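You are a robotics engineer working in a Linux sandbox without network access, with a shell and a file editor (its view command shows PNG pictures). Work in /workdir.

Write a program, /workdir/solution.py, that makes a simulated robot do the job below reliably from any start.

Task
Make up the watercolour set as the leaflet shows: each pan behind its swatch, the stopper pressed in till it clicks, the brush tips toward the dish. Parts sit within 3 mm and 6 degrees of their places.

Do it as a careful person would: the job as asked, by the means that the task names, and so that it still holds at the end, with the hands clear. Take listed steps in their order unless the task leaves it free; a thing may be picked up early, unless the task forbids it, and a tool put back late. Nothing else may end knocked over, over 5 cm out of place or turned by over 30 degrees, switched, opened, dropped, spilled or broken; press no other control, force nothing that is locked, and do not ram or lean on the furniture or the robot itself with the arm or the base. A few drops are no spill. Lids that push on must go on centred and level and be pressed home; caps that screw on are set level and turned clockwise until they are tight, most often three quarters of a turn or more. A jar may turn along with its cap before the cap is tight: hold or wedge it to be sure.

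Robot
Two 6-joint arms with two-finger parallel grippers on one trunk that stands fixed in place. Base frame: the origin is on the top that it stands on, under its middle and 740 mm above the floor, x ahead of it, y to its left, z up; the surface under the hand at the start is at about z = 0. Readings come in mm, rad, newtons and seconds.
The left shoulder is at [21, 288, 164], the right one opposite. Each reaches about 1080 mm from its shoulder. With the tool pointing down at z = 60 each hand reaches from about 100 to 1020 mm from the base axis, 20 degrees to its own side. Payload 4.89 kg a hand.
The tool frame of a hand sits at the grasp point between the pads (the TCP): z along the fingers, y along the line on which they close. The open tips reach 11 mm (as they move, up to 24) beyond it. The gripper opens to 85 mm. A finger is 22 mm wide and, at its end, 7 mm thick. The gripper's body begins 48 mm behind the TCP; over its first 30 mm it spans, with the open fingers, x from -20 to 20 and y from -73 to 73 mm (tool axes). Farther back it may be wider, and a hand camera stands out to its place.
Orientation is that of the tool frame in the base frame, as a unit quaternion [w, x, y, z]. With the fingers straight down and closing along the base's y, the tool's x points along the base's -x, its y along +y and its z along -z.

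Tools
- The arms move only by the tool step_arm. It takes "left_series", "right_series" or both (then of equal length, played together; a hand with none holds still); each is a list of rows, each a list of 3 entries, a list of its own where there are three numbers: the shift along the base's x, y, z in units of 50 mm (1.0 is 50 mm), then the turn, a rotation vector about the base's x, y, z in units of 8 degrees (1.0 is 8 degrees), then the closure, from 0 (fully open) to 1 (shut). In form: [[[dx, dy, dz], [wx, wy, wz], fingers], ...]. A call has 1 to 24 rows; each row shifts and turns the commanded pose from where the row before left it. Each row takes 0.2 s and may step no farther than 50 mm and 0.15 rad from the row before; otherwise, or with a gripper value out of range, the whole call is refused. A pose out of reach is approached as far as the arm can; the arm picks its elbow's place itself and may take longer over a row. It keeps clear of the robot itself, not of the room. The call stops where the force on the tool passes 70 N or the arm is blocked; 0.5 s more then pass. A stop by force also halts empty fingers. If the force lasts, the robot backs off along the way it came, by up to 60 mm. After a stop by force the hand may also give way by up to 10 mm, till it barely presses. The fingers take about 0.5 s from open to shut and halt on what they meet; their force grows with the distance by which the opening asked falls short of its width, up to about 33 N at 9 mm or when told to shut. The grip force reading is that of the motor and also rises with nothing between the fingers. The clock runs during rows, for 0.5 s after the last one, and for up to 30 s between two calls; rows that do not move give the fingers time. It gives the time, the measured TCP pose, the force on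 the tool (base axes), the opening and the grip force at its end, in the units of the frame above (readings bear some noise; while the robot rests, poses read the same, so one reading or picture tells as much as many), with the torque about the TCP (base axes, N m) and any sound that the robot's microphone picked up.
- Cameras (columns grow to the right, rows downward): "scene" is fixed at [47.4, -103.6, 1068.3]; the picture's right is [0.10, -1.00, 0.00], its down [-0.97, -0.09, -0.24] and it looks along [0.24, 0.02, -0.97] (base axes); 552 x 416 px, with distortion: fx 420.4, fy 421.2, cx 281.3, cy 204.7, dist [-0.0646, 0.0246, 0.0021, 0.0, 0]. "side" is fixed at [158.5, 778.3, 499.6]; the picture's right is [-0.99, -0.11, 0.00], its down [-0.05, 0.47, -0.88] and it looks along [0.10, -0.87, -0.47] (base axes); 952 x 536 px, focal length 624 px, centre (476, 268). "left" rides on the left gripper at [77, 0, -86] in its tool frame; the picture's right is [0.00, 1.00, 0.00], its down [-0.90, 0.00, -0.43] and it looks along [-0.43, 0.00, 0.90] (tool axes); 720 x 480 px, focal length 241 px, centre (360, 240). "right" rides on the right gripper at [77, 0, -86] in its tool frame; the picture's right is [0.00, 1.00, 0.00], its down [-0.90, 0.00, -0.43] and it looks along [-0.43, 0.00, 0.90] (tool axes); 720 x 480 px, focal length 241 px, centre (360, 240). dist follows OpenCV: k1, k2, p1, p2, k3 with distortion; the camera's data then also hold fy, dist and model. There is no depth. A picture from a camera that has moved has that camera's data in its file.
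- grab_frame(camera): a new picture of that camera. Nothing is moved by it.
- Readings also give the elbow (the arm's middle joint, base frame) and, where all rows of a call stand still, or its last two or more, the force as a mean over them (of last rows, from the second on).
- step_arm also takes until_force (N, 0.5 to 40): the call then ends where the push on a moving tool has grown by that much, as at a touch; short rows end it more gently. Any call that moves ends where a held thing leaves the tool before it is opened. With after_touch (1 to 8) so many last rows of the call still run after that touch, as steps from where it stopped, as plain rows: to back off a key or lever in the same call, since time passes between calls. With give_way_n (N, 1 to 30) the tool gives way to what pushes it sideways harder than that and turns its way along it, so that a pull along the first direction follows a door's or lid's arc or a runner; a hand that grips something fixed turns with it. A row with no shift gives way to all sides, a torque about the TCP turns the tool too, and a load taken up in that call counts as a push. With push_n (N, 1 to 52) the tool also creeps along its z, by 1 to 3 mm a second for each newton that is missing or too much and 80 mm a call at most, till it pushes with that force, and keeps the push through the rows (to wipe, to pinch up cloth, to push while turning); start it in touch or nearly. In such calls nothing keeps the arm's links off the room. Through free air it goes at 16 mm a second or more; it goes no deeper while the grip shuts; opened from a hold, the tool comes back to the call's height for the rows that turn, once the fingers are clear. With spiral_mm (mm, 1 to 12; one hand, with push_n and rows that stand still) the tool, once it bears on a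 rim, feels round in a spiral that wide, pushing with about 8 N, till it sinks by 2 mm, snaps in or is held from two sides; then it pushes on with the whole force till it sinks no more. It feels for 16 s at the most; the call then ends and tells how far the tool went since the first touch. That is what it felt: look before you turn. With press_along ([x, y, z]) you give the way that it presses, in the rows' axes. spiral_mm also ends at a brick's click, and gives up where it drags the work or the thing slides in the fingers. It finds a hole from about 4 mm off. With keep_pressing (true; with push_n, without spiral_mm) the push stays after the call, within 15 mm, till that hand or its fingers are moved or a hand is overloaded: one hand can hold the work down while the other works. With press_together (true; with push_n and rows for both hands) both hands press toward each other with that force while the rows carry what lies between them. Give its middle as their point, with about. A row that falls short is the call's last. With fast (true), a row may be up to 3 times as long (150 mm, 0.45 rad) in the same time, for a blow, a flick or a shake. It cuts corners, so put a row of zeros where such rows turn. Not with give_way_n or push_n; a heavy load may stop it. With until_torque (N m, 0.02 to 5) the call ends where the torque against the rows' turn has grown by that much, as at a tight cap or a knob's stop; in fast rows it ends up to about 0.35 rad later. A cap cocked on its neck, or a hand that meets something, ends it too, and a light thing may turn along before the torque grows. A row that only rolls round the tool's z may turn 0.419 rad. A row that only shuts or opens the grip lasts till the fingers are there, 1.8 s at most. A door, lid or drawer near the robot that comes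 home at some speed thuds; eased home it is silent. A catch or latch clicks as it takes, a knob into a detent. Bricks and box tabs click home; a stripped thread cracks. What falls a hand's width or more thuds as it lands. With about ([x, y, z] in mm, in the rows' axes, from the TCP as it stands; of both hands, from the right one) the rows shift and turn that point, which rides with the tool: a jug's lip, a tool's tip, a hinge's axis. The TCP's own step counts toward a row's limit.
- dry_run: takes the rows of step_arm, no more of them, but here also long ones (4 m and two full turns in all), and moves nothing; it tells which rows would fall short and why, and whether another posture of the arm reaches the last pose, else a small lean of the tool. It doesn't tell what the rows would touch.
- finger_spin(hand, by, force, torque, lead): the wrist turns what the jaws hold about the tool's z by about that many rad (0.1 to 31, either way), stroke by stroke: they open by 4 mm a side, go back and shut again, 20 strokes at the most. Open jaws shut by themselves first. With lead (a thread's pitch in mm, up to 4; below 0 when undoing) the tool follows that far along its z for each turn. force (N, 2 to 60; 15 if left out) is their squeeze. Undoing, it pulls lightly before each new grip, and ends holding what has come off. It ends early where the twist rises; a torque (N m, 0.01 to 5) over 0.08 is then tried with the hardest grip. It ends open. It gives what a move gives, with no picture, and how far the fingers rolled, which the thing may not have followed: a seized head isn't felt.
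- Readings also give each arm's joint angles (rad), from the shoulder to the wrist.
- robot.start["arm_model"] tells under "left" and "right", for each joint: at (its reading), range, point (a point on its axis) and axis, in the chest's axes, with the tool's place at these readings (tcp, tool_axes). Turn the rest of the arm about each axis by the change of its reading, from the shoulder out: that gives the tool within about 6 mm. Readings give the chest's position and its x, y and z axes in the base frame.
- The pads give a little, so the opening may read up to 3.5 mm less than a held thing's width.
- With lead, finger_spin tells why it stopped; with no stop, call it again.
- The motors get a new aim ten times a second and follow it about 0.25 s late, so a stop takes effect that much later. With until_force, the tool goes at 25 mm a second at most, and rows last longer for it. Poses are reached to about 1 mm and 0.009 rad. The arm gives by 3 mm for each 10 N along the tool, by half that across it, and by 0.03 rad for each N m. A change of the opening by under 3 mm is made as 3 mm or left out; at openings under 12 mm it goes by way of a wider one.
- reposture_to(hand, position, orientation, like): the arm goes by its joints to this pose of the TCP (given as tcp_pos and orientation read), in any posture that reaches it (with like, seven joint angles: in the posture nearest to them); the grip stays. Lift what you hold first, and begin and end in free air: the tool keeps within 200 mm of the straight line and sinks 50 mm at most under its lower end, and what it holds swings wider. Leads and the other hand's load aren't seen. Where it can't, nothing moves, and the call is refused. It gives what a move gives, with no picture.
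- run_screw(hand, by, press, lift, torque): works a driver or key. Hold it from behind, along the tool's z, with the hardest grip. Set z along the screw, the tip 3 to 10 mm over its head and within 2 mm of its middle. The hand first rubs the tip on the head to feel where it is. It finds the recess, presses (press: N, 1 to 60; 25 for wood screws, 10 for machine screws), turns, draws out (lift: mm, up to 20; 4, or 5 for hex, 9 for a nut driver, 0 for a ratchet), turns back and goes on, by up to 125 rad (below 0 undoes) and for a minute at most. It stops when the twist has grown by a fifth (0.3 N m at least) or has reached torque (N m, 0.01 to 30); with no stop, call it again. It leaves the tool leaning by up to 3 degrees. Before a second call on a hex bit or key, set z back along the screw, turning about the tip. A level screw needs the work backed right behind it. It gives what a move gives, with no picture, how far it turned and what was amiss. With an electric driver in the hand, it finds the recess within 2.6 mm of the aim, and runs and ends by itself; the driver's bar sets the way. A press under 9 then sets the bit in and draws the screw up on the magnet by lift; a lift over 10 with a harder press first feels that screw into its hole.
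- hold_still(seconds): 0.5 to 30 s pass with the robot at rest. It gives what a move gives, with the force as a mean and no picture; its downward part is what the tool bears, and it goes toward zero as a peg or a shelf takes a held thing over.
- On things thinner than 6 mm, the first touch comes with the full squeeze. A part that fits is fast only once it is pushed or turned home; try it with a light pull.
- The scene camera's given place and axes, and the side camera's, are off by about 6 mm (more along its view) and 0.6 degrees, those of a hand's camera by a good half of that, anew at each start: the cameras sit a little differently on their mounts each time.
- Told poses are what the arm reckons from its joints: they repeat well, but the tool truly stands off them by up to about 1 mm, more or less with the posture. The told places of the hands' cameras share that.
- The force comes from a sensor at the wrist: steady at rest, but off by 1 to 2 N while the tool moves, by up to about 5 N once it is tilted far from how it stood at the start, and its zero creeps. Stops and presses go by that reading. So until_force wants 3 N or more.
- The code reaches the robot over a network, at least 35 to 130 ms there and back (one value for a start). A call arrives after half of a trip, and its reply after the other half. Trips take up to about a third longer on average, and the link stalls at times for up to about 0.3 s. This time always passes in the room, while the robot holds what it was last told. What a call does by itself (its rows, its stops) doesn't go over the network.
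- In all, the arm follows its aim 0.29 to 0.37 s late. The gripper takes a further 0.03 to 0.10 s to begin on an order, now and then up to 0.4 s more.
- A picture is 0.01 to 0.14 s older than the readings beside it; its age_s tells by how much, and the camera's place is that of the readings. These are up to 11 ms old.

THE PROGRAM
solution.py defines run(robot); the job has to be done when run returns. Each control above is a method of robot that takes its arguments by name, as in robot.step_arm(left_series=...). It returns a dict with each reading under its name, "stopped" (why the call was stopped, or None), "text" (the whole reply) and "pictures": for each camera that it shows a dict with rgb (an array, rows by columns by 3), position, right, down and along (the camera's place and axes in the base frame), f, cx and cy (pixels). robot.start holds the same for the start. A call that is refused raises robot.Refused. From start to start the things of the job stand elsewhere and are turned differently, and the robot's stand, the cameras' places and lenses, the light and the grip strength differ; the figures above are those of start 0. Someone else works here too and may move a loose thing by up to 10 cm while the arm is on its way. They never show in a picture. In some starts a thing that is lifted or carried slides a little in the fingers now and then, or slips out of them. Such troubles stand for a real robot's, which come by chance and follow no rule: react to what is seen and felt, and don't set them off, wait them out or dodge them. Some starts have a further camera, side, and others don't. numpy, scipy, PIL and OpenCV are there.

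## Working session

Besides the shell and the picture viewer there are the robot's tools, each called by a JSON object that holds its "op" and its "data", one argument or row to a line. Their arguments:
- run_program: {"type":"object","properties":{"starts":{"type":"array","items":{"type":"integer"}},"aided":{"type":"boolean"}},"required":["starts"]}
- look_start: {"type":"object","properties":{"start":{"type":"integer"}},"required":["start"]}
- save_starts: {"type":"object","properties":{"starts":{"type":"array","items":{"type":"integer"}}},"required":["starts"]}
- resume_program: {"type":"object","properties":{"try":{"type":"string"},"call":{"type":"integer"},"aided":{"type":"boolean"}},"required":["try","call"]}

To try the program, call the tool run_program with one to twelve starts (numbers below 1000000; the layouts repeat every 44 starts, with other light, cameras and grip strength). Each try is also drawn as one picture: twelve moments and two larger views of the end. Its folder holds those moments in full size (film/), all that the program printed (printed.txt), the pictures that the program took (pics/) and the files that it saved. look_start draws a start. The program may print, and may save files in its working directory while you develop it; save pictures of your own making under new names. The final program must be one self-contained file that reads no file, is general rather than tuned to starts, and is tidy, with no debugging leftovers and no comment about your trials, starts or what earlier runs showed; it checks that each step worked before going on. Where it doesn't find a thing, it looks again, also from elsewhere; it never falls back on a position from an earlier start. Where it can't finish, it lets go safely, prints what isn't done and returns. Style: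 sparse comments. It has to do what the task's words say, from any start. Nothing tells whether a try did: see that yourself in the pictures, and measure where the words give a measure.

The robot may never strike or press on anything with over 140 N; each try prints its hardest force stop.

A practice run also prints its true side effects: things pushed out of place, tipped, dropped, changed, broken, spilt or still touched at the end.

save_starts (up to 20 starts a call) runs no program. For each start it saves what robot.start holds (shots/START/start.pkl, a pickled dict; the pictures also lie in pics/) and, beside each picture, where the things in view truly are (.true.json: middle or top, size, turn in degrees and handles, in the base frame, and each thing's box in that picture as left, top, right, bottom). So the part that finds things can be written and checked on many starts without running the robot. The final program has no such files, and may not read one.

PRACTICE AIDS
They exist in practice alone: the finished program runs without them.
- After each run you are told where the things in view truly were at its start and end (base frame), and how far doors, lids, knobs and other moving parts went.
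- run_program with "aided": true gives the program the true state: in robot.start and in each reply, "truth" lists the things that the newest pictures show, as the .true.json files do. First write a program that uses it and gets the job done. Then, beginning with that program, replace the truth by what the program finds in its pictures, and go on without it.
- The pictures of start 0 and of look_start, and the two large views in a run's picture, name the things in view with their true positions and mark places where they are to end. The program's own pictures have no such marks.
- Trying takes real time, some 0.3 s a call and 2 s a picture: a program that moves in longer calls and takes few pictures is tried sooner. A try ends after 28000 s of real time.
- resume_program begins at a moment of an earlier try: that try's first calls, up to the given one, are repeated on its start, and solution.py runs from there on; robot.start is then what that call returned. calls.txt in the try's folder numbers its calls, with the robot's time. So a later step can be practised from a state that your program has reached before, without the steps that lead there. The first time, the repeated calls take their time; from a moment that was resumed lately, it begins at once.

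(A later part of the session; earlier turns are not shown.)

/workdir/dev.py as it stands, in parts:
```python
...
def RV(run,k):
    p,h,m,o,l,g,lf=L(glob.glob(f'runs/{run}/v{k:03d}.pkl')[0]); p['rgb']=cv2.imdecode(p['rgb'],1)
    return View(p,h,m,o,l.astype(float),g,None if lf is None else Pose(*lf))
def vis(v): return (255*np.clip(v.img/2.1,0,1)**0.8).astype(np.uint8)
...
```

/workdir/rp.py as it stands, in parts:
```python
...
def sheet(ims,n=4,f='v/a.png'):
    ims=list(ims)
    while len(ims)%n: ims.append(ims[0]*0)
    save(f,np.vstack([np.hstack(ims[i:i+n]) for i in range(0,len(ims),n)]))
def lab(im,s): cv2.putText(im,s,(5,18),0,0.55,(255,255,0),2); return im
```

{"op": "run_program", "data": {
  "starts": [8100,8101,8102,8103,8104,8105,8106,8107,8108,8109]
}}

```text
start 8100: the program ran to its end; ended at 729 s after 593 calls; force stops 0; side effects: none; picture: runs/026_start8100/film.png
truly, at the start (base frame, mm): yellow paint pan middle [352.0, 158.0, 8.0], turned -101.0 degrees; orange paint pan middle [185.0, 212.0, 8.0], turned -107.0 degrees; red paint pan middle [454.0, 285.0, 8.0], turned -108.0 degrees; pink paint pan middle [302.0, 238.0, 8.0], turned -112.0 degrees; purple paint pan middle [430.0, 190.0, 8.0], turned -91.0 degrees; blue paint pan middle [327.0, 371.0, 8.0], turned -59.0 degrees; teal paint pan middle [384.0, 289.0, 8.0], turned -90.0 degrees; green paint pan middle [487.0, 237.0, 8.0], turned -109.0 degrees; beige paint pan middle [233.0, 310.0, 8.0], turned -120.0 degrees; brown paint pan middle [393.0, 382.0, 8.0], turned -61.0 degrees; grey paint pan middle [274.0, 193.0, 8.0], turned -78.0 degrees; black paint pan middle [367.0, 219.0, 8.0], turned -104.0 degrees; mixing dish middle [210.0, -251.0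, 9.0], turned -54.0 degrees; water pot middle [193.0, 41.0, 21.0], turned 160.0 degrees; brush rest middle [487.0, -128.0, 12.0], turned 25.0 degrees; small cane brush middle [443.0, -252.0, 24.0], turned -90.0 degrees
truly, at the end (base frame, mm): yellow paint pan middle [419.0, 109.0, 20.0], turned -90.0 degrees; orange paint pan middle [419.0, 82.0, 20.0], turned 90.0 degrees; red paint pan middle [419.0, 54.0, 20.0], turned -90.0 degrees; pink paint pan middle [419.0, 27.0, 20.0], turned -90.0 degrees; purple paint pan middle [419.0, 0.0, 20.0], turned -89.0 degrees; blue paint pan middle [419.0, -27.0, 20.0], turned -90.0 degrees; teal paint pan middle [367.0, 108.0, 20.0], turned 91.0 degrees; green paint pan middle [367.0, 81.0, 20.0], turned -90.0 degrees; beige paint pan middle [367.0, 54.0, 20.0], turned -90.0 degrees; brown paint pan middle [367.0, 27.0, 20.0], turned -89.0 degrees; grey paint pan middle [367.0, 0.0, 20.0], turned -90.0 degrees; black paint pan middle [367.0, -26.0, 20.0], turned 90.0 degrees; mixing dish middle [315.0, -87.0, 21.0], turned 159.0 degrees; water pot middle [404.0, -87.0, 33.0], turned 70.0 degrees; brush rest middle [302.0, 88.0, 24.0], turned -90.0 degrees; small cane brush middle [317.0, 35.0, 36.0], turned -90.0 degrees
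                                                                                                                                                                                                                                                                                                                                                                                                                                                                                                                                                                                                                                                                                                                                                                                                                                                                                                                                                                                                                                                                                                                                                                                                                                                                                                                                                                                                                                                                                                                                                                                                                                                                                                                                                                                                                                                                                                                                                                                                                                                                                                                                                                                                                                                                                                                                                                                                                                                                                                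                                                                                               
end

start 8101: the program ran to its end; ended at 1339 s after 1009 calls; force stops 0; side effects: none; picture: runs/026_start8101/film.png
truly, at the start (base frame, mm): yellow paint pan middle [294.0, 214.0, 8.0], turned -80.0 degrees; orange paint pan middle [108.0, 161.0, 8.0], turned -77.0 degrees; red paint pan middle [429.0, 299.0, 8.0], turned -93.0 degrees; pink paint pan middle [320.0, 381.0, 8.0], turned -7.0 degrees; purple paint pan middle [250.0, 278.0, 8.0], turned -57.0 degrees; blue paint pan middle [124.0, 325.0, 8.0], turned -82.0 degrees; teal paint pan middle [313.0, 333.0, 8.0], turned -69.0 degrees; green paint pan middle [418.0, 217.0, 8.0], turned -103.0 degrees; beige paint pan middle [215.0, 358.0, 8.0], turned -73.0 degrees; brown paint pan middle [445.0, 400.0, 8.0], turned -101.0 degrees; grey paint pan middle [347.0, 218.0, 8.0], turned -133.0 degrees; black paint pan middle [199.0, 289.0, 8.0], turned -94.0 degrees; mixing dish middle [176.0, -235.0, 9.0], turned 140.0 degrees; water pot middle [257.0, -366.0, 21.0], turned 145.0 degrees; brush rest middle [323.0, -156.0, 12.0], turned -73.0 degrees; small cane brush middle [393.0, -202.0, 24.0], turned -90.0 degrees
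truly, at the end (base frame, mm): yellow paint pan middle [369.0, 158.0, 20.0], turned 90.0 degrees; orange paint pan middle [369.0, 131.0, 20.0], turned 89.0 degrees; red paint pan middle [369.0, 104.0, 20.0], turned -90.0 degrees; pink paint pan middle [369.0, 77.0, 20.0], turned -90.0 degrees; purple paint pan middle [369.0, 50.0, 20.0], turned -90.0 degrees; blue paint pan middle [369.0, 23.0, 20.0], turned 90.0 degrees; teal paint pan middle [317.0, 158.0, 20.0], turned 90.0 degrees; green paint pan middle [317.0, 131.0, 20.0], turned 90.0 degrees; beige paint pan middle [317.0, 104.0, 20.0], turned -91.0 degrees; brown paint pan middle [317.0, 77.0, 20.0], turned -90.0 degrees; grey paint pan middle [317.0, 50.0, 20.0], turned 91.0 degrees; black paint pan middle [317.0, 23.0, 20.0], turned -90.0 degrees; mixing dish middle [265.0, -37.0, 22.0], turned 165.0 degrees; water pot middle [353.0, -38.0, 33.0], turned 135.0 degrees; brush rest middle [252.0, 76.0, 24.0], turned 90.0 degrees; small cane brush middle [267.0, 85.0, 36.0], turned -90.0 degrees
                                                                                                                                                                                                                                                                                                                                                                                                                                                                                                                                                                                                                                                                                                                                                                                                                                                                                                                                                                                                                                                                                                                                                                                                                                                                                                                                                                             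                                                                                                                                                                                                                                                                                                                                                                                                                                                                                                                                                                                                                                                                                                                                                                                                                                                                                                                                                                                                                                                                                                                                                                                                                  
end

start 8102: the program ran to its end; ended at 735 s after 663 calls; force stops 0; side effects: none; picture: runs/026_start8102/film.png
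truly, at the start (base frame, mm): yellow paint pan middle [352.0, 222.0, 8.0], turned -95.0 degrees; orange paint pan middle [286.0, 286.0, 8.0], turned -142.0 degrees; red paint pan middle [476.0, 326.0, 8.0], turned -99.0 degrees; pink paint pan middle [330.0, 434.0, 8.0], turned -58.0 degrees; purple paint pan middle [464.0, 229.0, 8.0], turned 108.0 degrees; blue paint pan middle [176.0, 395.0, 8.0], turned -73.0 degrees; teal paint pan middle [409.0, 332.0, 8.0], turned -83.0 degrees; green paint pan middle [351.0, 331.0, 8.0], turned -109.0 degrees; beige paint pan middle [189.0, 343.0, 8.0], turned -60.0 degrees; brown paint pan middle [444.0, 395.0, 8.0], turned -64.0 degrees; grey paint pan middle [218.0, 169.0, 8.0], turned -66.0 degrees; black paint pan middle [303.0, 213.0, 8.0], turned -99.0 degrees; mixing dish middle [348.0, -146.0, 9.0], turned -59.0 degrees; water pot middle [196.0, 49.0, 21.0], turned 75.0 degrees; brush rest middle [112.0, -236.0, 12.0], turned 111.0 degrees; small cane brush middle [443.0, -202.0, 24.0], turned -90.0 degrees
truly, at the end (base frame, mm): yellow paint pan middle [418.0, 158.0, 20.0], turned 90.0 degrees; orange paint pan middle [418.0, 131.0, 20.0], turned -90.0 degrees; red paint pan middle [419.0, 103.0, 20.0], turned -90.0 degrees; pink paint pan middle [418.0, 76.0, 20.0], turned -90.0 degrees; purple paint pan middle [419.0, 49.0, 20.0], turned 90.0 degrees; blue paint pan middle [418.0, 22.0, 20.0], turned 90.0 degrees; teal paint pan middle [366.0, 157.0, 20.0], turned -90.0 degrees; green paint pan middle [366.0, 130.0, 20.0], turned -90.0 degrees; beige paint pan middle [366.0, 104.0, 20.0], turned -90.0 degrees; brown paint pan middle [366.0, 76.0, 20.0], turned -90.0 degrees; grey paint pan middle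 [366.0, 49.0, 20.0], turned -90.0 degrees; black paint pan middle [366.0, 23.0, 20.0], turned -90.0 degrees; mixing dish middle [315.0, -38.0, 21.0], turned 151.0 degrees; water pot middle [403.0, -38.0, 33.0], turned 70.0 degrees; brush rest middle [302.0, 137.0, 24.0], turned 91.0 degrees; small cane brush middle [317.0, 84.0, 36.0], turned -89.0 degrees
                                                                                                                                                                                                                                                                                                                                                                                                                                                                                                                                                                                                                                                                                                                                                                                                                                                                                                                                                                                                                                                                                                                                                                                                                                                                                                                                                                                                                                                                                                                                                                                                                                                                                                                                                                                                                                                                                                                                                                                                                                                                                                                        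                                                                                                                                                                                                                                                                                                                                                                                                                                                                       
end

start 8103: the program ran to its end; ended at 1679 s after 1251 calls; force stops 0; side effects: none; picture: runs/026_start8103/film.png
truly, at the start (base frame, mm): yellow paint pan middle [339.0, 185.0, 8.0], turned -86.0 degrees; orange paint pan middle [208.0, 96.0, 8.0], turned -117.0 degrees; red paint pan middle [491.0, 280.0, 8.0], turned 66.0 degrees; pink paint pan middle [467.0, 225.0, 8.0], turned -81.0 degrees; purple paint pan middle [499.0, 166.0, 8.0], turned -65.0 degrees; blue paint pan middle [234.0, 245.0, 8.0], turned -67.0 degrees; teal paint pan middle [379.0, 283.0, 8.0], turned -114.0 degrees; green paint pan middle [403.0, 215.0, 8.0], turned 46.0 degrees; beige paint pan middle [296.0, 253.0, 8.0], turned -98.0 degrees; brown paint pan middle [318.0, 323.0, 8.0], turned -35.0 degrees; grey paint pan middle [267.0, 166.0, 8.0], turned -132.0 degrees; black paint pan middle [353.0, 231.0, 8.0], turned -97.0 degrees; mixing dish middle [175.0, -215.0, 9.0], turned 121.0 degrees; water pot middle [367.0, -215.0, 21.0], turned 155.0 degrees; brush rest middle [475.0, -54.0, 12.0], turned -2.0 degrees; small cane brush middle [443.0, -252.0, 24.0], turned -90.0 degrees
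truly, at the end (base frame, mm): yellow paint pan middle [431.0, 90.0, 20.0], turned 87.0 degrees; orange paint pan middle [430.0, 63.0, 20.0], turned 87.0 degrees; red paint pan middle [429.0, 36.0, 20.0], turned 87.0 degrees; pink paint pan middle [427.0, 9.0, 20.0], turned -93.0 degrees; purple paint pan middle [426.0, -18.0, 20.0], turned -93.0 degrees; blue paint pan middle [425.0, -45.0, 20.0], turned -93.0 degrees; teal paint pan middle [379.0, 93.0, 20.0], turned -93.0 degrees; green paint pan middle [379.0, 66.0, 20.0], turned 87.0 degrees; beige paint pan middle [377.0, 39.0, 20.0], turned -93.0 degrees; brown paint pan middle [375.0, 12.0, 20.0], turned -93.0 degrees; grey paint pan middle [375.0, -15.0, 20.0], turned 87.0 degrees; black paint pan middle [373.0, -42.0, 20.0], turned -93.0 degrees; mixing dish middle [318.0, -101.0, 21.0], turned -44.0 degrees; water pot middle [200.0, -19.0, 21.0], turned -110.0 degrees; brush rest middle [310.0, 14.0, 24.0], turned 87.0 degrees; small cane brush middle [297.0, 23.0, 36.0], turned -93.0 degrees
                                                                                                                                                                                                                                                                                                                                                                                                                                                                                                                                                                                                                                                                                                                                                                                                                                                                                                                                                                                                                                                                                                                                                                                                                                                                                                                                                                             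                                                                                                                                                                                                                                                                                                                                                                                                                                                                                                                                                                                                                                                                                                                                                                                                                                                                                                                                                                                                                                                                                                                                                                                                                  
end

start 8104: the program ran to its end; ended at 784 s after 650 calls; force stops 0; side effects: none; picture: runs/026_start8104/film.png
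truly, at the start (base frame, mm): yellow paint pan middle [169.0, 144.0, 8.0], turned -112.0 degrees; orange paint pan middle [110.0, 210.0, 8.0], turned -115.0 degrees; red paint pan middle [440.0, 234.0, 8.0], turned 116.0 degrees; pink paint pan middle [287.0, 401.0, 8.0], turned 96.0 degrees; purple paint pan middle [304.0, 240.0, 8.0], turned -101.0 degrees; blue paint pan middle [161.0, 344.0, 8.0], turned -156.0 degrees; teal paint pan middle [240.0, 284.0, 8.0], turned -106.0 degrees; green paint pan middle [353.0, 268.0, 8.0], turned -87.0 degrees; beige paint pan middle [124.0, 269.0, 8.0], turned -103.0 degrees; brown paint pan middle [402.0, 400.0, 8.0], turned -82.0 degrees; grey paint pan middle [111.0, 157.0, 8.0], turned -125.0 degrees; black paint pan middle [417.0, 299.0, 8.0], turned -125.0 degrees; mixing dish middle [240.0, -290.0, 9.0], turned -59.0 degrees; water pot middle [306.0, -368.0, 21.0], turned 95.0 degrees; brush rest middle [92.0, -27.0, 12.0], turned -63.0 degrees; small cane brush middle [393.0, -202.0, 24.0], turned -90.0 degrees
truly, at the end (base frame, mm): yellow paint pan middle [370.0, 152.0, 20.0], turned -91.0 degrees; orange paint pan middle [370.0, 125.0, 20.0], turned 89.0 degrees; red paint pan middle [369.0, 98.0, 20.0], turned -91.0 degrees; pink paint pan middle [369.0, 71.0, 20.0], turned 90.0 degrees; purple paint pan middle [368.0, 44.0, 20.0], turned 90.0 degrees; blue paint pan middle [368.0, 17.0, 20.0], turned -91.0 degrees; teal paint pan middle [317.0, 153.0, 20.0], turned -90.0 degrees; green paint pan middle [317.0, 125.0, 20.0], turned 89.0 degrees; beige paint pan middle [317.0, 98.0, 20.0], turned -91.0 degrees; brown paint pan middle [317.0, 71.0, 20.0], turned -91.0 degrees; grey paint pan middle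 [316.0, 45.0, 20.0], turned -91.0 degrees; black paint pan middle [316.0, 18.0, 20.0], turned 89.0 degrees; mixing dish middle [263.0, -43.0, 22.0], turned -117.0 degrees; water pot middle [352.0, -44.0, 33.0], turned 95.0 degrees; brush rest middle [252.0, 133.0, 24.0], turned -91.0 degrees; small cane brush middle [267.0, 80.0, 36.0], turned -91.0 degrees
                                                                                                                                                                                                                                                                                                                                                                                                                                                                                                                                                                                                                                                                                                                                                                                                                                                                                                                                                                                                                                                                                                                                                                                                                                                                                                                                                                                                                                                                                                                                                                                                                                                                                                                                                                                                                                                                                                                                                                                                                                                                                                                       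                                                                                                                                                                                                                                                                                                                                                                                                                                                                        
end

start 8105: the program ran to its end; ended at 1096 s after 834 calls; force stops 0; side effects: none; picture: runs/026_start8105/film.png
truly, at the start (base frame, mm): yellow paint pan middle [350.0, 137.0, 8.0], turned -97.0 degrees; orange paint pan middle [202.0, 164.0, 8.0], turned -88.0 degrees; red paint pan middle [418.0, 234.0, 8.0], turned -75.0 degrees; pink paint pan middle [348.0, 324.0, 8.0], turned -85.0 degrees; purple paint pan middle [433.0, 121.0, 8.0], turned 76.0 degrees; blue paint pan middle [230.0, 245.0, 8.0], turned -79.0 degrees; teal paint pan middle [348.0, 270.0, 8.0], turned -115.0 degrees; green paint pan middle [450.0, 172.0, 8.0], turned -128.0 degrees; beige paint pan middle [294.0, 254.0, 8.0], turned -86.0 degrees; brown paint pan middle [471.0, 305.0, 8.0], turned -90.0 degrees; grey paint pan middle [153.0, 59.0, 8.0], turned -94.0 degrees; black paint pan middle [300.0, 213.0, 8.0], turned -76.0 degrees; mixing dish middle [243.0, -327.0, 9.0], turned 175.0 degrees; water pot middle [189.0, -403.0, 21.0], turned 40.0 degrees; brush rest middle [196.0, -183.0, 12.0], turned 17.0 degrees; small cane brush middle [443.0, -302.0, 24.0], turned -90.0 degrees
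truly, at the end (base frame, mm): yellow paint pan middle [419.0, 58.0, 20.0], turned -90.0 degrees; orange paint pan middle [419.0, 31.0, 20.0], turned 90.0 degrees; red paint pan middle [419.0, 4.0, 20.0], turned 90.0 degrees; pink paint pan middle [419.0, -23.0, 20.0], turned -90.0 degrees; purple paint pan middle [419.0, -50.0, 20.0], turned 90.0 degrees; blue paint pan middle [419.0, -77.0, 20.0], turned -89.0 degrees; teal paint pan middle [367.0, 58.0, 20.0], turned -90.0 degrees; green paint pan middle [367.0, 31.0, 20.0], turned -90.0 degrees; beige paint pan middle [367.0, 4.0, 20.0], turned 90.0 degrees; brown paint pan middle [367.0, -23.0, 20.0], turned -89.0 degrees; grey paint pan middle [367.0, -50.0, 20.0], turned -91.0 degrees; black paint pan middle [367.0, -77.0, 20.0], turned -90.0 degrees; mixing dish middle [315.0, -138.0, 21.0], turned 147.0 degrees; water pot middle [403.0, -137.0, 33.0], turned 98.0 degrees; brush rest middle [302.0, 38.0, 24.0], turned 90.0 degrees; small cane brush middle [341.0, -56.0, 25.0], turned -90.0 degrees
                                                                                                                                                                                                                                                                                                                                                                                                                                                                                                                                                                                                                                                                                                                                                                                                                                                                                                                                                                                                                                                                                                                                                                                                                                                                                                                                                                           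                                                                                                                                                                                                                                                                                                                                                                                                                                                                                                                                                                                                                                                                                                                                                                                                                                                                                                                                                                                                                                                                                                                                                                                                                    
end

start 8106: the program ran to its end; ended at 703 s after 607 calls; force stops 0; side effects: none; picture: runs/026_start8106/film.png
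truly, at the start (base frame, mm): yellow paint pan middle [329.0, 175.0, 8.0], turned -122.0 degrees; orange paint pan middle [221.0, 229.0, 8.0], turned 68.0 degrees; red paint pan middle [519.0, 215.0, 8.0], turned -79.0 degrees; pink paint pan middle [354.0, 356.0, 8.0], turned -61.0 degrees; purple paint pan middle [491.0, 62.0, 8.0], turned -116.0 degrees; blue paint pan middle [215.0, 328.0, 8.0], turned -95.0 degrees; teal paint pan middle [394.0, 161.0, 8.0], turned -65.0 degrees; green paint pan middle [489.0, 168.0, 8.0], turned -61.0 degrees; beige paint pan middle [193.0, 275.0, 8.0], turned -63.0 degrees; brown paint pan middle [506.0, 301.0, 8.0], turned -120.0 degrees; grey paint pan middle [279.0, 161.0, 8.0], turned 163.0 degrees; black paint pan middle [311.0, 258.0, 8.0], turned -108.0 degrees; mixing dish middle [148.0, -291.0, 9.0], turned -95.0 degrees; water pot middle [177.0, 4.0, 21.0], turned -37.0 degrees; brush rest middle [211.0, -226.0, 12.0], turned 162.0 degrees; small cane brush middle [443.0, -252.0, 24.0], turned -90.0 degrees
truly, at the end (base frame, mm): yellow paint pan middle [419.0, 108.0, 20.0], turned -89.0 degrees; orange paint pan middle [419.0, 81.0, 20.0], turned 90.0 degrees; red paint pan middle [419.0, 54.0, 20.0], turned -91.0 degrees; pink paint pan middle [419.0, 27.0, 20.0], turned -89.0 degrees; purple paint pan middle [419.0, 0.0, 20.0], turned -91.0 degrees; blue paint pan middle [419.0, -27.0, 20.0], turned 90.0 degrees; teal paint pan middle [367.0, 108.0, 20.0], turned -90.0 degrees; green paint pan middle [367.0, 81.0, 20.0], turned 90.0 degrees; beige paint pan middle [367.0, 54.0, 20.0], turned -90.0 degrees; brown paint pan middle [367.0, 27.0, 20.0], turned -91.0 degrees; grey paint pan middle [367.0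, 0.0, 20.0], turned 89.0 degrees; black paint pan middle [367.0, -27.0, 20.0], turned 90.0 degrees; mixing dish middle [314.0, -88.0, 21.0], turned -98.0 degrees; water pot middle [403.0, -87.0, 33.0], turned -36.0 degrees; brush rest middle [302.0, 26.0, 24.0], turned -90.0 degrees; small cane brush middle [318.0, 35.0, 36.0], turned -90.0 degrees
                                                                                                                                                                                                                                                                                                                                                                                                                                                                                                                                                                                                                                                                                                                                                                                                                                                                                                                                                                                                                                                                                                                                                                                                                                                                                                                                                                                                                                                                                                                                                                                                                                                                                                                                                                                                                                                                                                                                                                                                                                                                                                                                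                                                                                                                                                                                                                                                                                                                                                                                                                                                               
end

start 8107: the program ran to its end; ended at 1332 s after 1134 calls; force stops 0; side effects: none; picture: runs/026_start8107/film.png
truly, at the start (base frame, mm): yellow paint pan middle [186.0, 168.0, 8.0], turned -89.0 degrees; orange paint pan middle [128.0, 182.0, 8.0], turned -94.0 degrees; red paint pan middle [404.0, 290.0, 8.0], turned -99.0 degrees; pink paint pan middle [289.0, 330.0, 8.0], turned 172.0 degrees; purple paint pan middle [339.0, 161.0, 8.0], turned -71.0 degrees; blue paint pan middle [239.0, 328.0, 8.0], turned -88.0 degrees; teal paint pan middle [229.0, 246.0, 8.0], turned -88.0 degrees; green paint pan middle [378.0, 212.0, 8.0], turned 31.0 degrees; beige paint pan middle [136.0, 237.0, 8.0], turned -84.0 degrees; brown paint pan middle [356.0, 340.0, 8.0], turned -95.0 degrees; grey paint pan middle [161.0, 91.0, 8.0], turned -107.0 degrees; black paint pan middle [246.0, 177.0, 8.0], turned -67.0 degrees; mixing dish middle [151.0, -285.0, 9.0], turned -101.0 degrees; water pot middle [87.0, 31.0, 21.0], turned 87.0 degrees; brush rest middle [178.0, -398.0, 12.0], turned -8.0 degrees; small cane brush middle [393.0, -252.0, 24.0], turned -90.0 degrees
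truly, at the end (base frame, mm): yellow paint pan middle [303.0, 99.0, 20.0], turned -80.0 degrees; orange paint pan middle [308.0, 72.0, 20.0], turned 100.0 degrees; red paint pan middle [313.0, 46.0, 20.0], turned -80.0 degrees; pink paint pan middle [318.0, 20.0, 20.0], turned 100.0 degrees; purple paint pan middle [322.0, -7.0, 20.0], turned -80.0 degrees; blue paint pan middle [327.0, -33.0, 20.0], turned 100.0 degrees; teal paint pan middle [253.0, 90.0, 20.0], turned 100.0 degrees; green paint pan middle [257.0, 63.0, 20.0], turned 100.0 degrees; beige paint pan middle [262.0, 37.0, 20.0], turned -81.0 degrees; brown paint pan middle [266.0, 10.0, 20.0], turned -81.0 degrees; grey paint pan middle [271.0, -16.0, 20.0], turned -79.0 degrees; black paint pan middle [276.0, -43.0, 20.0], turned -80.0 degrees; mixing dish middle [235.0, -112.0, 21.0], turned -125.0 degrees; water pot middle [321.0, -96.0, 33.0], turned 163.0 degrees; brush rest middle [192.0, 59.0, 24.0], turned -80.0 degrees; small cane brush middle [216.0, 10.0, 36.0], turned -80.0 degrees
                                                                                                                                                                                                                                                                                                                                                                                                                                                                                                                                                                                                                                                                                                                                                                                                                                                                                                                                                                                                                                                                                                                                                                                                                                                                                                                                                                       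                                                                                                                                                                                                                                                                                                                                                                                                                                                                                                                                                                                                                                                                                                                                                                                                                                                                                                                                                                                                                                                                                                                                                                                                                        
end

start 8108: the program ran to its end; ended at 722 s after 583 calls; force stops 0; side effects: none; picture: runs/026_start8108/film.png
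truly, at the start (base frame, mm): yellow paint pan middle [229.0, 186.0, 8.0], turned -87.0 degrees; orange paint pan middle [262.0, 230.0, 8.0], turned -45.0 degrees; red paint pan middle [538.0, 208.0, 8.0], turned -101.0 degrees; pink paint pan middle [379.0, 344.0, 8.0], turned -74.0 degrees; purple paint pan middle [467.0, 184.0, 8.0], turned -114.0 degrees; blue paint pan middle [232.0, 325.0, 8.0], turned -111.0 degrees; teal paint pan middle [377.0, 270.0, 8.0], turned -91.0 degrees; green paint pan middle [426.0, 281.0, 8.0], turned 97.0 degrees; beige paint pan middle [399.0, 186.0, 8.0], turned -98.0 degrees; brown paint pan middle [505.0, 344.0, 8.0], turned -170.0 degrees; grey paint pan middle [162.0, 84.0, 8.0], turned -80.0 degrees; black paint pan middle [316.0, 193.0, 8.0], turned -131.0 degrees; mixing dish middle [145.0, -209.0, 9.0], turned -97.0 degrees; water pot middle [190.0, -386.0, 21.0], turned 157.0 degrees; brush rest middle [302.0, -205.0, 12.0], turned -5.0 degrees; small cane brush middle [443.0, -252.0, 24.0], turned -90.0 degrees
truly, at the end (base frame, mm): yellow paint pan middle [419.0, 108.0, 20.0], turned 90.0 degrees; orange paint pan middle [419.0, 81.0, 20.0], turned 91.0 degrees; red paint pan middle [419.0, 54.0, 20.0], turned -90.0 degrees; pink paint pan middle [419.0, 27.0, 20.0], turned -89.0 degrees; purple paint pan middle [419.0, 0.0, 20.0], turned 90.0 degrees; blue paint pan middle [419.0, -27.0, 20.0], turned 90.0 degrees; teal paint pan middle [367.0, 108.0, 20.0], turned -90.0 degrees; green paint pan middle [367.0, 81.0, 20.0], turned -90.0 degrees; beige paint pan middle [367.0, 54.0, 20.0], turned 89.0 degrees; brown paint pan middle [367.0, 27.0, 20.0], turned 90.0 degrees; grey paint pan middle [367.0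, 0.0, 20.0], turned -90.0 degrees; black paint pan middle [367.0, -27.0, 20.0], turned 90.0 degrees; mixing dish middle [315.0, -87.0, 21.0], turned -128.0 degrees; water pot middle [403.0, -88.0, 33.0], turned -151.0 degrees; brush rest middle [302.0, 26.0, 24.0], turned 91.0 degrees; small cane brush middle [317.0, 35.0, 36.0], turned -90.0 degrees
                                                                                                                                                                                                                                                                                                                                                                                                                                                                                                                                                                                                                                                                                                                                                                                                                                                                                                                                                                                                                                                                                                                                                                                                                                                                                                                                                                                                                                                                                                                                                                                                                                                                                                                                                                                                                                                                                                                                                                                                                                                                                                                              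                                                                                                                                                                                                                                                                                                                                                                                                                                                                 
end

start 8109: the program ran to its end; ended at 754 s after 615 calls; force stops 0; side effects: none; picture: runs/026_start8109/film.png
truly, at the start (base frame, mm): yellow paint pan middle [359.0, 187.0, 8.0], turned -85.0 degrees; orange paint pan middle [230.0, 128.0, 8.0], turned -109.0 degrees; red paint pan middle [512.0, 227.0, 8.0], turned -120.0 degrees; pink paint pan middle [222.0, 329.0, 8.0], turned -63.0 degrees; purple paint pan middle [473.0, 168.0, 8.0], turned -99.0 degrees; blue paint pan middle [329.0, 331.0, 8.0], turned -104.0 degrees; teal paint pan middle [418.0, 284.0, 8.0], turned -70.0 degrees; green paint pan middle [351.0, 276.0, 8.0], turned -86.0 degrees; beige paint pan middle [180.0, 258.0, 8.0], turned -84.0 degrees; brown paint pan middle [443.0, 365.0, 8.0], turned -114.0 degrees; grey paint pan middle [287.0, 174.0, 8.0], turned -74.0 degrees; black paint pan middle [481.0, 94.0, 8.0], turned -102.0 degrees; mixing dish middle [226.0, -292.0, 9.0], turned -62.0 degrees; water pot middle [194.0, 64.0, 21.0], turned -37.0 degrees; brush rest middle [196.0, -63.0, 12.0], turned 93.0 degrees; small cane brush middle [443.0, -252.0, 24.0], turned -90.0 degrees
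truly, at the end (base frame, mm): yellow paint pan middle [418.0, 109.0, 20.0], turned 91.0 degrees; orange paint pan middle [418.0, 81.0, 20.0], turned 90.0 degrees; red paint pan middle [419.0, 55.0, 20.0], turned -90.0 degrees; pink paint pan middle [418.0, 27.0, 20.0], turned -90.0 degrees; purple paint pan middle [418.0, 1.0, 20.0], turned 90.0 degrees; blue paint pan middle [419.0, -26.0, 20.0], turned 90.0 degrees; teal paint pan middle [367.0, 109.0, 20.0], turned 90.0 degrees; green paint pan middle [367.0, 81.0, 20.0], turned 90.0 degrees; beige paint pan middle [367.0, 55.0, 20.0], turned -90.0 degrees; brown paint pan middle [366.0, 28.0, 20.0], turned -90.0 degrees; grey paint pan middle [366.0, 1.0, 20.0], turned -90.0 degrees; black paint pan middle [367.0, -26.0, 20.0], turned -89.0 degrees; mixing dish middle [314.0, -89.0, 22.0], turned 126.0 degrees; water pot middle [403.0, -87.0, 33.0], turned -35.0 degrees; brush rest middle [302.0, 26.0, 24.0], turned -89.0 degrees; small cane brush middle [317.0, 35.0, 36.0], turned -89.0 degrees
                                                                                                                                                                                                                                                                                                                                                                                                                                                                                                                                                                                                                                                                                                                                                                                                                                                                                                                                                                                                                                                                                                                                                                                                                                                                                                                                                                                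                                                                                                                                                                                                                                                                                                                                                                                                                                                                                                                                                                                                                                                                                                                                                                                                                                                                                                                                                                                                                                                                                                                                                                                                               
end
```

```bash
cd /workdir; for f in runs/026_*/printed.txt; do echo "== ${f:9:9} drops $(grep -c DROP $f): $(grep -E 'made up|Not done' $f | sed 's/\[[vs][0-9]*\] //g')"; done; N=70 python st.py 026 | awk '/^==/{p=($2~/8101|8103/)} p' | grep -v "test drop" | cut -c1-150
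```

```text
== start8100 drops 5: The set is made up.
== start8101 drops 7: The set is made up.
== start8102 drops 2: The set is made up.
== start8103 drops 3: Not done: pot, stopper, back brush.
== start8104 drops 3: The set is made up.
== start8105 drops 4: Not done: front brush.
== start8106 drops 3: The set is made up.
== start8107 drops 3: The set is made up.
== start8108 drops 3: The set is made up.
== start8109 drops 1: The set is made up.
== 026_start8101 retries 2/19
    v21 (left,0,0p0) DROP red pan [369.61 104.2   27.77] on tray
    v24 (left,0,0p0) fallen red pan [15. 31. 20.] [369.55 103.71  11.91] -90.02 1.68 0.87 [0.  0.1]
    v29 (left,180,34p0) fallen red pan [20. 31. 15.] [401.56 338.52   0.  ] 91.51 0.0 0.95 [0. 0.]
    v32 red pan pre 0.61 [ 1.8 -3.5]
    v48 (right,0,12p1) blue pan: right hand out of reach, approached as far as the arm can
    v52 (right,0,22p1) DROP blue pan [253.02 207.94  49.17]
    v55 (right,0,22p1) fallen blue pan [20. 31. 15.] [204.  196.9  -0. ] 58.22 0.0 0.93 [0. 0.]
    v58 blue pan pre 0.75 [ 1.4 -2.6]
    v70 green pan pre 0.0 [0. 0.]
    v70 (left,0,0p0) green pan: the green pan is not where it was
    v74 (left,0,0p0) DROP green pan [347.98 174.6   49.75] on tray
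    v77 (left,0,0p0) fallen green pan [15. 20. 31.] [393.06 206.3   -0.  ] -73.34 0.0 0.9 [0.  0.3]
    v99 (left,180,-24p0) DROP black pan [317.13  22.7   28.08] on tray
    v107 black pan down 3
    v108 black pan down 4
    v109 black pan down 5
    v112 (left,285,0p0) DROP pot [ 351.9  -168.55   50.53]
    v146 (left,285,0p0) pot: the pot was not found
    v157 (left,180,12p0) DROP right rest [315.65 -81.21  49.92]
    v175 (right,180,0p0) fallen pot [42. 40. 40.] [ 342.84 -177.99   -0.  ] 55.05 0.0 0.88 [ 0.   -0.41]
    v185 (right,0,0p0) DROP stopper [ 334.35 -189.47   55.37]
    v192 (right,0,0p0) The set is made up.
== 026_start8103 retries 3/18
    v64 (right,15,0p0) DROP pot [ 394.85 -146.98   49.82]
    v72 (right,30,-12p0) DROP dish [ 199.54 -198.04   50.  ]
    v92 (right,180,0p0) DROP back brush [318.57  36.41  96.47] on tray
    v94 (right,180,0p0) back brush: there is no way to grip the back brush
    v96 (right,180,0p0) back brush: there is no way to grip the back brush
    v98 (right,180,0p0) back brush: there is no way to grip the back brush
    v100 (right,180,0p0) back brush: there is no way to grip the back brush
    v102 (right,180,0p0) back brush: there is no way to grip the back brush
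    v104 (right,180,0p0) back brush: there is no way to grip the back brush
    v106 (right,180,0p0) back brush: there is no way to grip the back brush
    v108 (right,180,0p0) back brush: there is no way to grip the back brush
    v110 (right,180,0p0) back brush: there is no way to grip the back brush
    v112 (right,180,0p0) back brush: there is no way to grip the back brush
    v114 (right,180,0p0) back brush: there is no way to grip the back brush
    v117 front brush tray 0.43 [ 4.6 -4.6 -0. ]
    v117 (right,180,0p0) front brush: the tray is not where it was
    v135 front brush tray 0.79 [0.  0.  0.2]
    v136 seated stopper 0.2 seated 0.22 [ 2.2 -4.2  0. ] 0.16
    v136 seated pot 0.18 2  seated 0.18 [ 3.6  1.7 -0. ] 0.0
    v137 seated stopper 0.1 seated 0.1 [-2.2  4.1 -0. ] 0.01
    v137 seated pot 0.03 3  seated 0.03 [-0.9 -0.2  0. ] -0.0
    v138 seated stopper 0.3 seated 0.36 [ 1.  2. -0.] -0.43
    v138 seated pot 0.14 13 seated 0.14 [-0.9 -0.   0. ] 0.0
    v138 (left,0,-12p0) The pot is not seen in its place
    v138 (left,0,-12p0) The stopper is not seen in its place
    v141 (left,0,-12p0) fallen pot [42. 40. 40.] [ 425.91 -121.85   18.72] -58.95 4.34 0.87 [-0.21  0.  ]
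    v142 pot pre 0.5 [ 1.1 -1.1]
    v142 (right,180,34p0) pot: the pot is not where it was
    v160 (right,180,34p0) fallen pot [42. 40. 40.] [ 426.09 -120.85   18.72] -58.94 5.17 0.8 [-0.3  0. ]
    v161 pot pre 0.64 [ 0.5 -1.9]
    v162 pot held 0.59
    v162 pot SOUND heard pop
    v162 pot SOUND heard snap
    v198 (left,0,-50p0) pot: the pot was not found
    v198 (left,0,-50p0) back brush: there is no way to grip the back brush
    v234 (left,0,-50p0) back brush: the back brush was not found
    v272 (left,0,-50p0) pot: the pot was not found
    v308 (left,0,-50p0) back brush: the back brush was not found
    v310 (left,0,-50p0) Not done: pot, stopper, back brush.
```

```bash
cd /workdir && N=70 python st.py 026 | awk '/^==/{p=($2~/8105|8107|8104/)} p' | grep -v "test drop" | cut -c1-150 | uniq -f1
cat > u52.py <<'EOF'
from rp import *
import sys
ims=[]
for a in sys.argv[1:]:
    run,ks=a.split(':')
    for k in ks.split(','):
        v=RV(run,int(k)); ims.append(lab(cv2.resize(vis(v),(480,320)),run[-4:]+' v'+k))
sheet(ims,3)
EOF
python u52.py 026_start8103:93,94,115,116,117,136,141,161,162
```

```text
== 026_start8104 retries 2/19
    v49 brown pan pre 0.0 [0. 0.]
    v49 (left,0,0p0) brown pan: the brown pan is not where it was
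    v53 (left,0,0p0) DROP brown pan [316.42  77.28  49.82] on tray
    v56 (left,0,0p0) fallen brown pan [15. 31. 20.] [342.3  137.13  18.  ] -7.57 0.0 0.86 [ 0.  -0.3]
    v63 brown pan tray 0.98 [ 0.4 -5.2 -0.1]
    v86 (left,180,-12p0) DROP left rest [234.59  97.87  50.08] on tray
    v89 (left,180,-12p0) fallen left rest [24. 62. 14.] [237.58  96.68  18.  ] 48.2 0.0 0.9 [ 0.27 -0.03]
    v100 (left,-90,0p0) DROP right rest [ 235.41 -100.62   50.03]
    v115 seated pot 0.3 9 [ seated 0.3 [-1.   3.3  0. ] 0.0
    v116 seated stopper 0.9 seated 0.94 [1.7 0.9 0. ] 0.18
    v116 (left,0,0p0) The set is made up.
== 026_start8105 retries 1/18
    v25 (left,0,0p0) DROP pink pan [415.64 214.89  50.26]
    v78 (right,90,0p0) DROP left rest [ 239.99 -122.17   49.68]
    v86 (right,90,0p0) DROP right rest [301.98 -26.12  79.9 ] on tray
    v98 (right,180,0p0) DROP front brush [287.04 -16.43  96.38] on tray
    v100 (right,180,0p0) front brush: there is no way to grip the front brush
    v136 (right,180,0p0) front brush: the front brush was not found
    v137 seated back brush  seated 0.87 [ 1.9  0.6 -0. ] 0.75
    v138 seated back brush  seated 0.79 [ 1.6  0.5 -0. ] 0.37
    v140 (right,180,0p0) front brush: there is no way to grip the front brush
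    v163 seated back brush  seated 0.89 [ 1.9  0.5 -0. ] 0.68
    v164 seated back brush  seated 0.73 [ 2.2  0.5 -0. ] 0.48
    v165 seated back brush  seated 0.93 [ 1.8 -0.1 -0. ] 0.29
    v167 (right,180,0p0) front brush: there is no way to grip the front brush
    v191 seated back brush  seated 0.85 [ 1.9  0.4 -0. ] 0.62
    v192 seated back brush  seated 0.78 [ 1.6  0.5 -0. ] 0.47
    v192 (right,180,0p0) Not done: front brush.
== 026_start8107 retries 2/20
    v13 STOP 69.8 [186.4 170.7  61.5] stopped in row 3 (left hand): the held thing left the tool; the commanded pose is now the measured one
    v13 (left,180,0p0) yellow pan: stopped in row 3 (left hand): the held thing left the tool; the commanded pose is now the measured one
    v22 (left,180,-12p0) orange pan: the orange pan slipped out of the fingers
    v25 (left,180,-12p0) orange pan: the fingers missed the orange pan
    v28 STOP 170.2 [350.   85.7  51.2] stopped in row 3 (left hand): the held thing left the tool; the commanded pose is now the measured one
    v28 (left,180,12p0) orange pan: the fingers missed the orange pan
    v31 STOP 188.3 [336.6  83.1  51.2] stopped in row 3 (left hand): the held thing left the tool; the commanded pose is now the measured one
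    v31 (left,180,12p0) orange pan: the fingers missed the orange pan
    v34 (left,0,-12p0) orange pan: the fingers missed the orange pan
    v37 (left,180,-12p0) orange pan: the fingers missed the orange pan
    v42 orange pan tray 0.08 [-1.5 -0.2 -0.8]
    v42 (left,180,12p0) orange pan: the tray is not where it was
    v57 orange pan pre 0.0 [0. 0.]
    v57 (right,0,0p0) orange pan: the orange pan is not where it was
    v65 STOP 369.4 [403.3 287.3  56.3] stopped in row 4 (left hand): the held thing left the tool; the commanded pose is now the measured one
    v65 (left,0,0p0) red pan: stopped in row 4 (left hand): the held thing left the tool; the commanded pose is now the measured one
    v82 STOP 473.5 [338.4 163.7  61.5] stopped in row 3 (left hand): the held thing left the tool; the commanded pose is now the measured one
    v82 (left,180,0p0) purple pan: stopped in row 3 (left hand): the held thing left the tool; the commanded pose is now the measured one
    v86 STOP 489.6 [346.3 167.1  58.4] stopped in row 3 (left hand): the held thing left the tool; the commanded pose is now the measured one
    v86 (left,180,0p0) purple pan: stopped in row 3 (left hand): the held thing left the tool; the commanded pose is now the measured one
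    v90 STOP 510.9 [354.9 163.9  61.4] stopped in row 3 (left hand): the held thing left the tool; the commanded pose is now the measured one
    v90 (left,0,0p0) purple pan: stopped in row 3 (left hand): the held thing left the tool; the commanded pose is now the measured one
    v94 STOP 531.3 [362.9 171.7  54.3] stopped in row 4 (left hand): the held thing left the tool; the commanded pose is now the measured one
    v94 (left,180,0p0) purple pan: stopped in row 4 (left hand): the held thing left the tool; the commanded pose is now the measured one
    v103 (right,0,0p0) DROP blue pan [336.13 106.38  49.84]
    v106 (right,0,0p0) fallen blue pan [20. 31. 15.] [408.61 116.62  -0.  ] 145.38 0.0 0.93 [0. 0.]
    v118 (right,0,0p0) DROP teal pan [251.62  91.14  49.64] on tray
    v126 STOP 765.5 [375.7 210.9  54.9] stopped in row 4 (left hand): the held thing left the tool; the commanded pose is now the measured one
    v126 (left,0,0p0) green pan: stopped in row 4 (left hand): the held thing left the tool; the commanded pose is now the measured one
    v130 STOP 782.4 [372.9 221.2  51.7] stopped in row 3 (left hand): the held thing left the tool; the commanded pose is now the measured one
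    v130 (left,0,0p0) green pan: stopped in row 3 (left hand): the held thing left the tool; the commanded pose is now the measured one
    v142 STOP 852.2 [355.4 337.3  53.5] stopped in row 4 (left hand): the held thing left the tool; the commanded pose is now the measured one
    v142 (left,0,0p0) brown pan: stopped in row 4 (left hand): the held thing left the tool; the commanded pose is now the measured one
    v146 STOP 870.7 [367.8 335.9  59.6] stopped in row 3 (left hand): the held thing left the tool; the commanded pose is now the measured one
    v146 (left,0,0p0) brown pan: stopped in row 3 (left hand): the held thing left the tool; the commanded pose is now the measured one
    v156 STOP 923.0 [125.6  81.9  80.6] stopped in row 1 (left hand): the held thing left the tool; the commanded pose is now the measured one
    v156 (left,-90,0p0) grey pan: stopped in row 1 (left hand): the held thing left the tool; the commanded pose is now the measured one
    v164 STOP 962.5 [245.1 179.4  56.1] stopped in row 4 (left hand): the held thing left the tool; the commanded pose is now the measured one
    v164 (left,180,0p0) black pan: stopped in row 4 (left hand): the held thing left the tool; the commanded pose is now the measured one
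    v168 STOP 979.9 [258.9 183.   61.6] stopped in row 3 (left hand): the held thing left the tool; the commanded pose is now the measured one
    v168 (left,180,0p0) black pan: stopped in row 3 (left hand): the held thing left the tool; the commanded pose is now the measured one
    v172 STOP 997.9 [271.8 188.7  61.3] stopped in row 3 (left hand): the held thing left the tool; the commanded pose is now the measured one
    v172 (left,180,0p0) black pan: stopped in row 3 (left hand): the held thing left the tool; the commanded pose is now the measured one
    v176 (left,180,0p0) DROP black pan [274.72 -42.41  49.73] on tray
    v184 STOP 1067.5 [302.3 203.6  58.3] stopped in row 4 (left hand): the held thing left the tool; the commanded pose is now the measured one
    v184 (left,180,0p0) black pan: stopped in row 4 (left hand): the held thing left the tool; the commanded pose is now the measured one
    v201 stopper hand 0.82 slid [0.7 0.9 0.4] [ 5. -5.  0.]
    v219 seated orange pan  seated 0.0 [0. 0. 0.] 0.0
    v219 seated yellow pan  seated 0.0 [0. 0. 0.] 0.0
    v220 (right,180,0p0) The set is made up.
```

View /workdir/v/a.png

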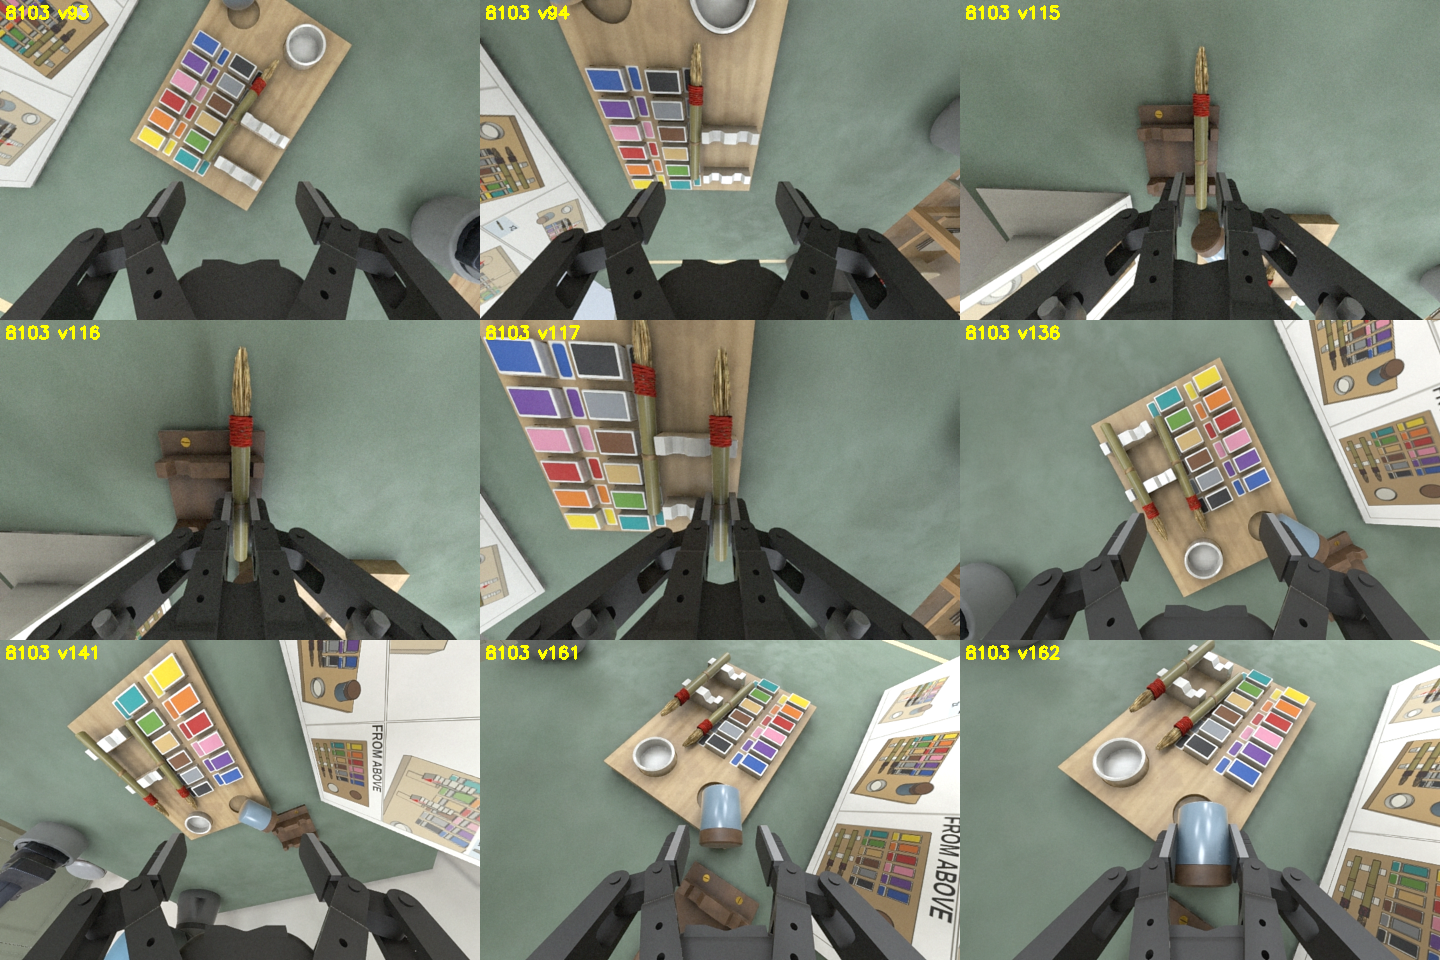

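```bash
cd /workdir && sed -n 19,75p runs/026_start8107/printed.txt | cut -c1-170; python u52.py 026_start8107:12,13,14,20,21,22,24,25,26
```

```text
stock front brush [ 437.32 -251.45   18.  ] -89.88 0.0 0.93 0.04
[s0] plan yellow pan ('left', 180, 0) 0 44.0 26.5 True
[v12] pre yellow pan 1.0 50 [-0.29  0.29 -0.  ]
grip 29.6 [-0.1  1.1  5.2] at [ 0.44 -0.49  1.53]
[v13] held 0.98 [-0.47  0.79 31.65] bias [-0.    0.    0.02] [-0.01  0.03  0.01]
STOP 69.8 [186.4 170.7  61.5] stopped in row 3 (left hand): the held thing left the tool; the commanded pose is now the measured one
yellow pan: stopped in row 3 (left hand): the held thing left the tool; the commanded pose is now the measured one
[s1] [v14] [v15] stock yellow pan [200.8  169.65  -0.  ] 92.9 0.0 0.91 0.15
stock orange pan [127.89 182.39  -0.  ] 85.67 0.0 1.0 0.0
stock teal pan [229.21 246.75  -0.  ] 93.19 0.0 0.99 -0.0
stock beige pan [135.45 237.69  -0.  ] 95.62 0.0 1.0 0.03
stock grey pan [160.66  91.97  -0.  ] 73.37 0.0 1.0 0.02
stock black pan [245.82 177.51  -0.  ] 113.09 0.0 1.0 -0.05
stock pot [86.43 31.73 -0.  ] -1.41 0.0 0.98 -0.09
[s2] plan yellow pan ('left', -90, 0) 0 33.0 79.8 True
[v16] pre yellow pan 1.0 50 [-0.47  0.04 -0.  ]
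grip 20.0 [-0.8  0.1  2. ] at [0.23 0.07 0.51]
[v17] held 0.92 [-0.21  0.48 31.22] bias [ 0.   -0.01  0.12] [-0.06 -0.01 -0.01]
[v18]   tray 0.98 429 [-0.13  0.16 -0.25] -0.06
  hand 1.0 slid [0.06 0.01 0.11] [ 0.07  0.01 -0.08] rel [ 0.36 -1.87 11.65] [ 0.19 -0.14 -0.25]
  down 0 aim [0. 0.] end [-0.25  0.29  0.46] [-1.  -0.3  6.6] [ 0.16 -0.02  0.02]
[v19]   tray 1.0 450 [-0.31 -0.16 -0.4 ] 0.01
seated yellow pan 1.0 50 [-0.16 -0.22  0.  ] -0.66
[s3] plan orange pan ('left', 180, -12) 0 44.0 102.6 True
[v20] pre orange pan 1.0 50 [ 0.17 -0.4  -0.  ]
grip 30.8 [-2.  -1.   1.3] at [ 0.14 -0.02  0.2 ]
[v21] held 1.0 [-2.06  0.41 31.73] bias [-0.   -0.    0.07] [-0.    0.04  0.  ]
[v22]   tray 1.0 433 [-0.24 -0.22 -0.07] 0.07
  hand 1.0 slid [ 0.   -0.04  0.13] [ 0.01 -0.04  0.08] rel [-1.94 -0.28 10.75] [ 0.14 -0.02 -0.13]
  down 0 aim [0. 0.] end [-0.35  0.16  3.55] [ 0.5 -0.2  0.6] [ 0.01 -0.    0.02]
orange pan: the orange pan slipped out of the fingers
[s4] [v23] [v24] stock orange pan [358.97  78.12  11.84] 91.45 7.1 0.92 0.22
stock purple pan [338.84 161.44  -0.  ] 108.5 0.0 1.0 0.06
stock black pan [245.46 177.66  -0.  ] 111.26 0.0 1.0 -0.08
[s5] plan orange pan ('left', 180, -12) 0 44.0 136.7 True
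[v25] pre orange pan 0.86 43 [ 0.33 -0.04 -0.  ]
grip 0.0 [ 0.3 -0.9  4.9] at [ 0.85 -0.64  2.16]
orange pan: the fingers missed the orange pan
[s6] [v26] [v27] stock orange pan [347.6   81.21  11.55] 92.67 5.97 0.92 0.18
stock purple pan [339.28 161.56  -0.  ] 108.78 0.0 1.0 0.01
stock green pan [378.15 212.98  -0.  ] 30.44 0.0 1.0 0.01
stock black pan [246.08 177.65  -0.  ] 112.94 0.0 1.0 -0.09
[s7] plan orange pan ('left', 180, 12) 0 44.0 160.8 True
[v28] pre orange pan 1.0 50 [-0.03  0.13  0.  ]
STOP 170.2 [350.   85.7  51.2] stopped in row 3 (left hand): the held thing left the tool; the commanded pose is now the measured one
grip 0.0 [-0.3 -0.1  0.6] at [1.18 0.44 3.02]
orange pan: the fingers missed the orange pan
[s8] [v29] [v30] stock orange pan [334.24  79.16  11.71] 94.86 6.34 0.92 0.21
stock purple pan [338.74 161.25  -0.  ] 108.81 0.0 1.0 0.04
stock green pan [377.43 212.61  -0.  ] 30.55 0.0 1.0 0.02
stock black pan [245.54 177.24  -0.  ] 112.84 0.0 1.0 -0.07
[s9] plan orange pan ('left', 180, 12) 0 44.0 178.7 True
[v31] pre orange pan 1.0 50 [0.35 0.09 0.  ]
STOP 188.3 [336.6  83.1  51.2] stopped in row 3 (left hand): the held thing left the tool; the commanded pose is now the measured one
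grip 0.0 [0.6 0.3 0.8] at [ 0.61 -0.18  2.57]
orange pan: the fingers missed the orange pan
[s10] [v32] [v33] stock orange pan [328.61  77.4   11.35] 95.84 5.8 0.92 0.17
```

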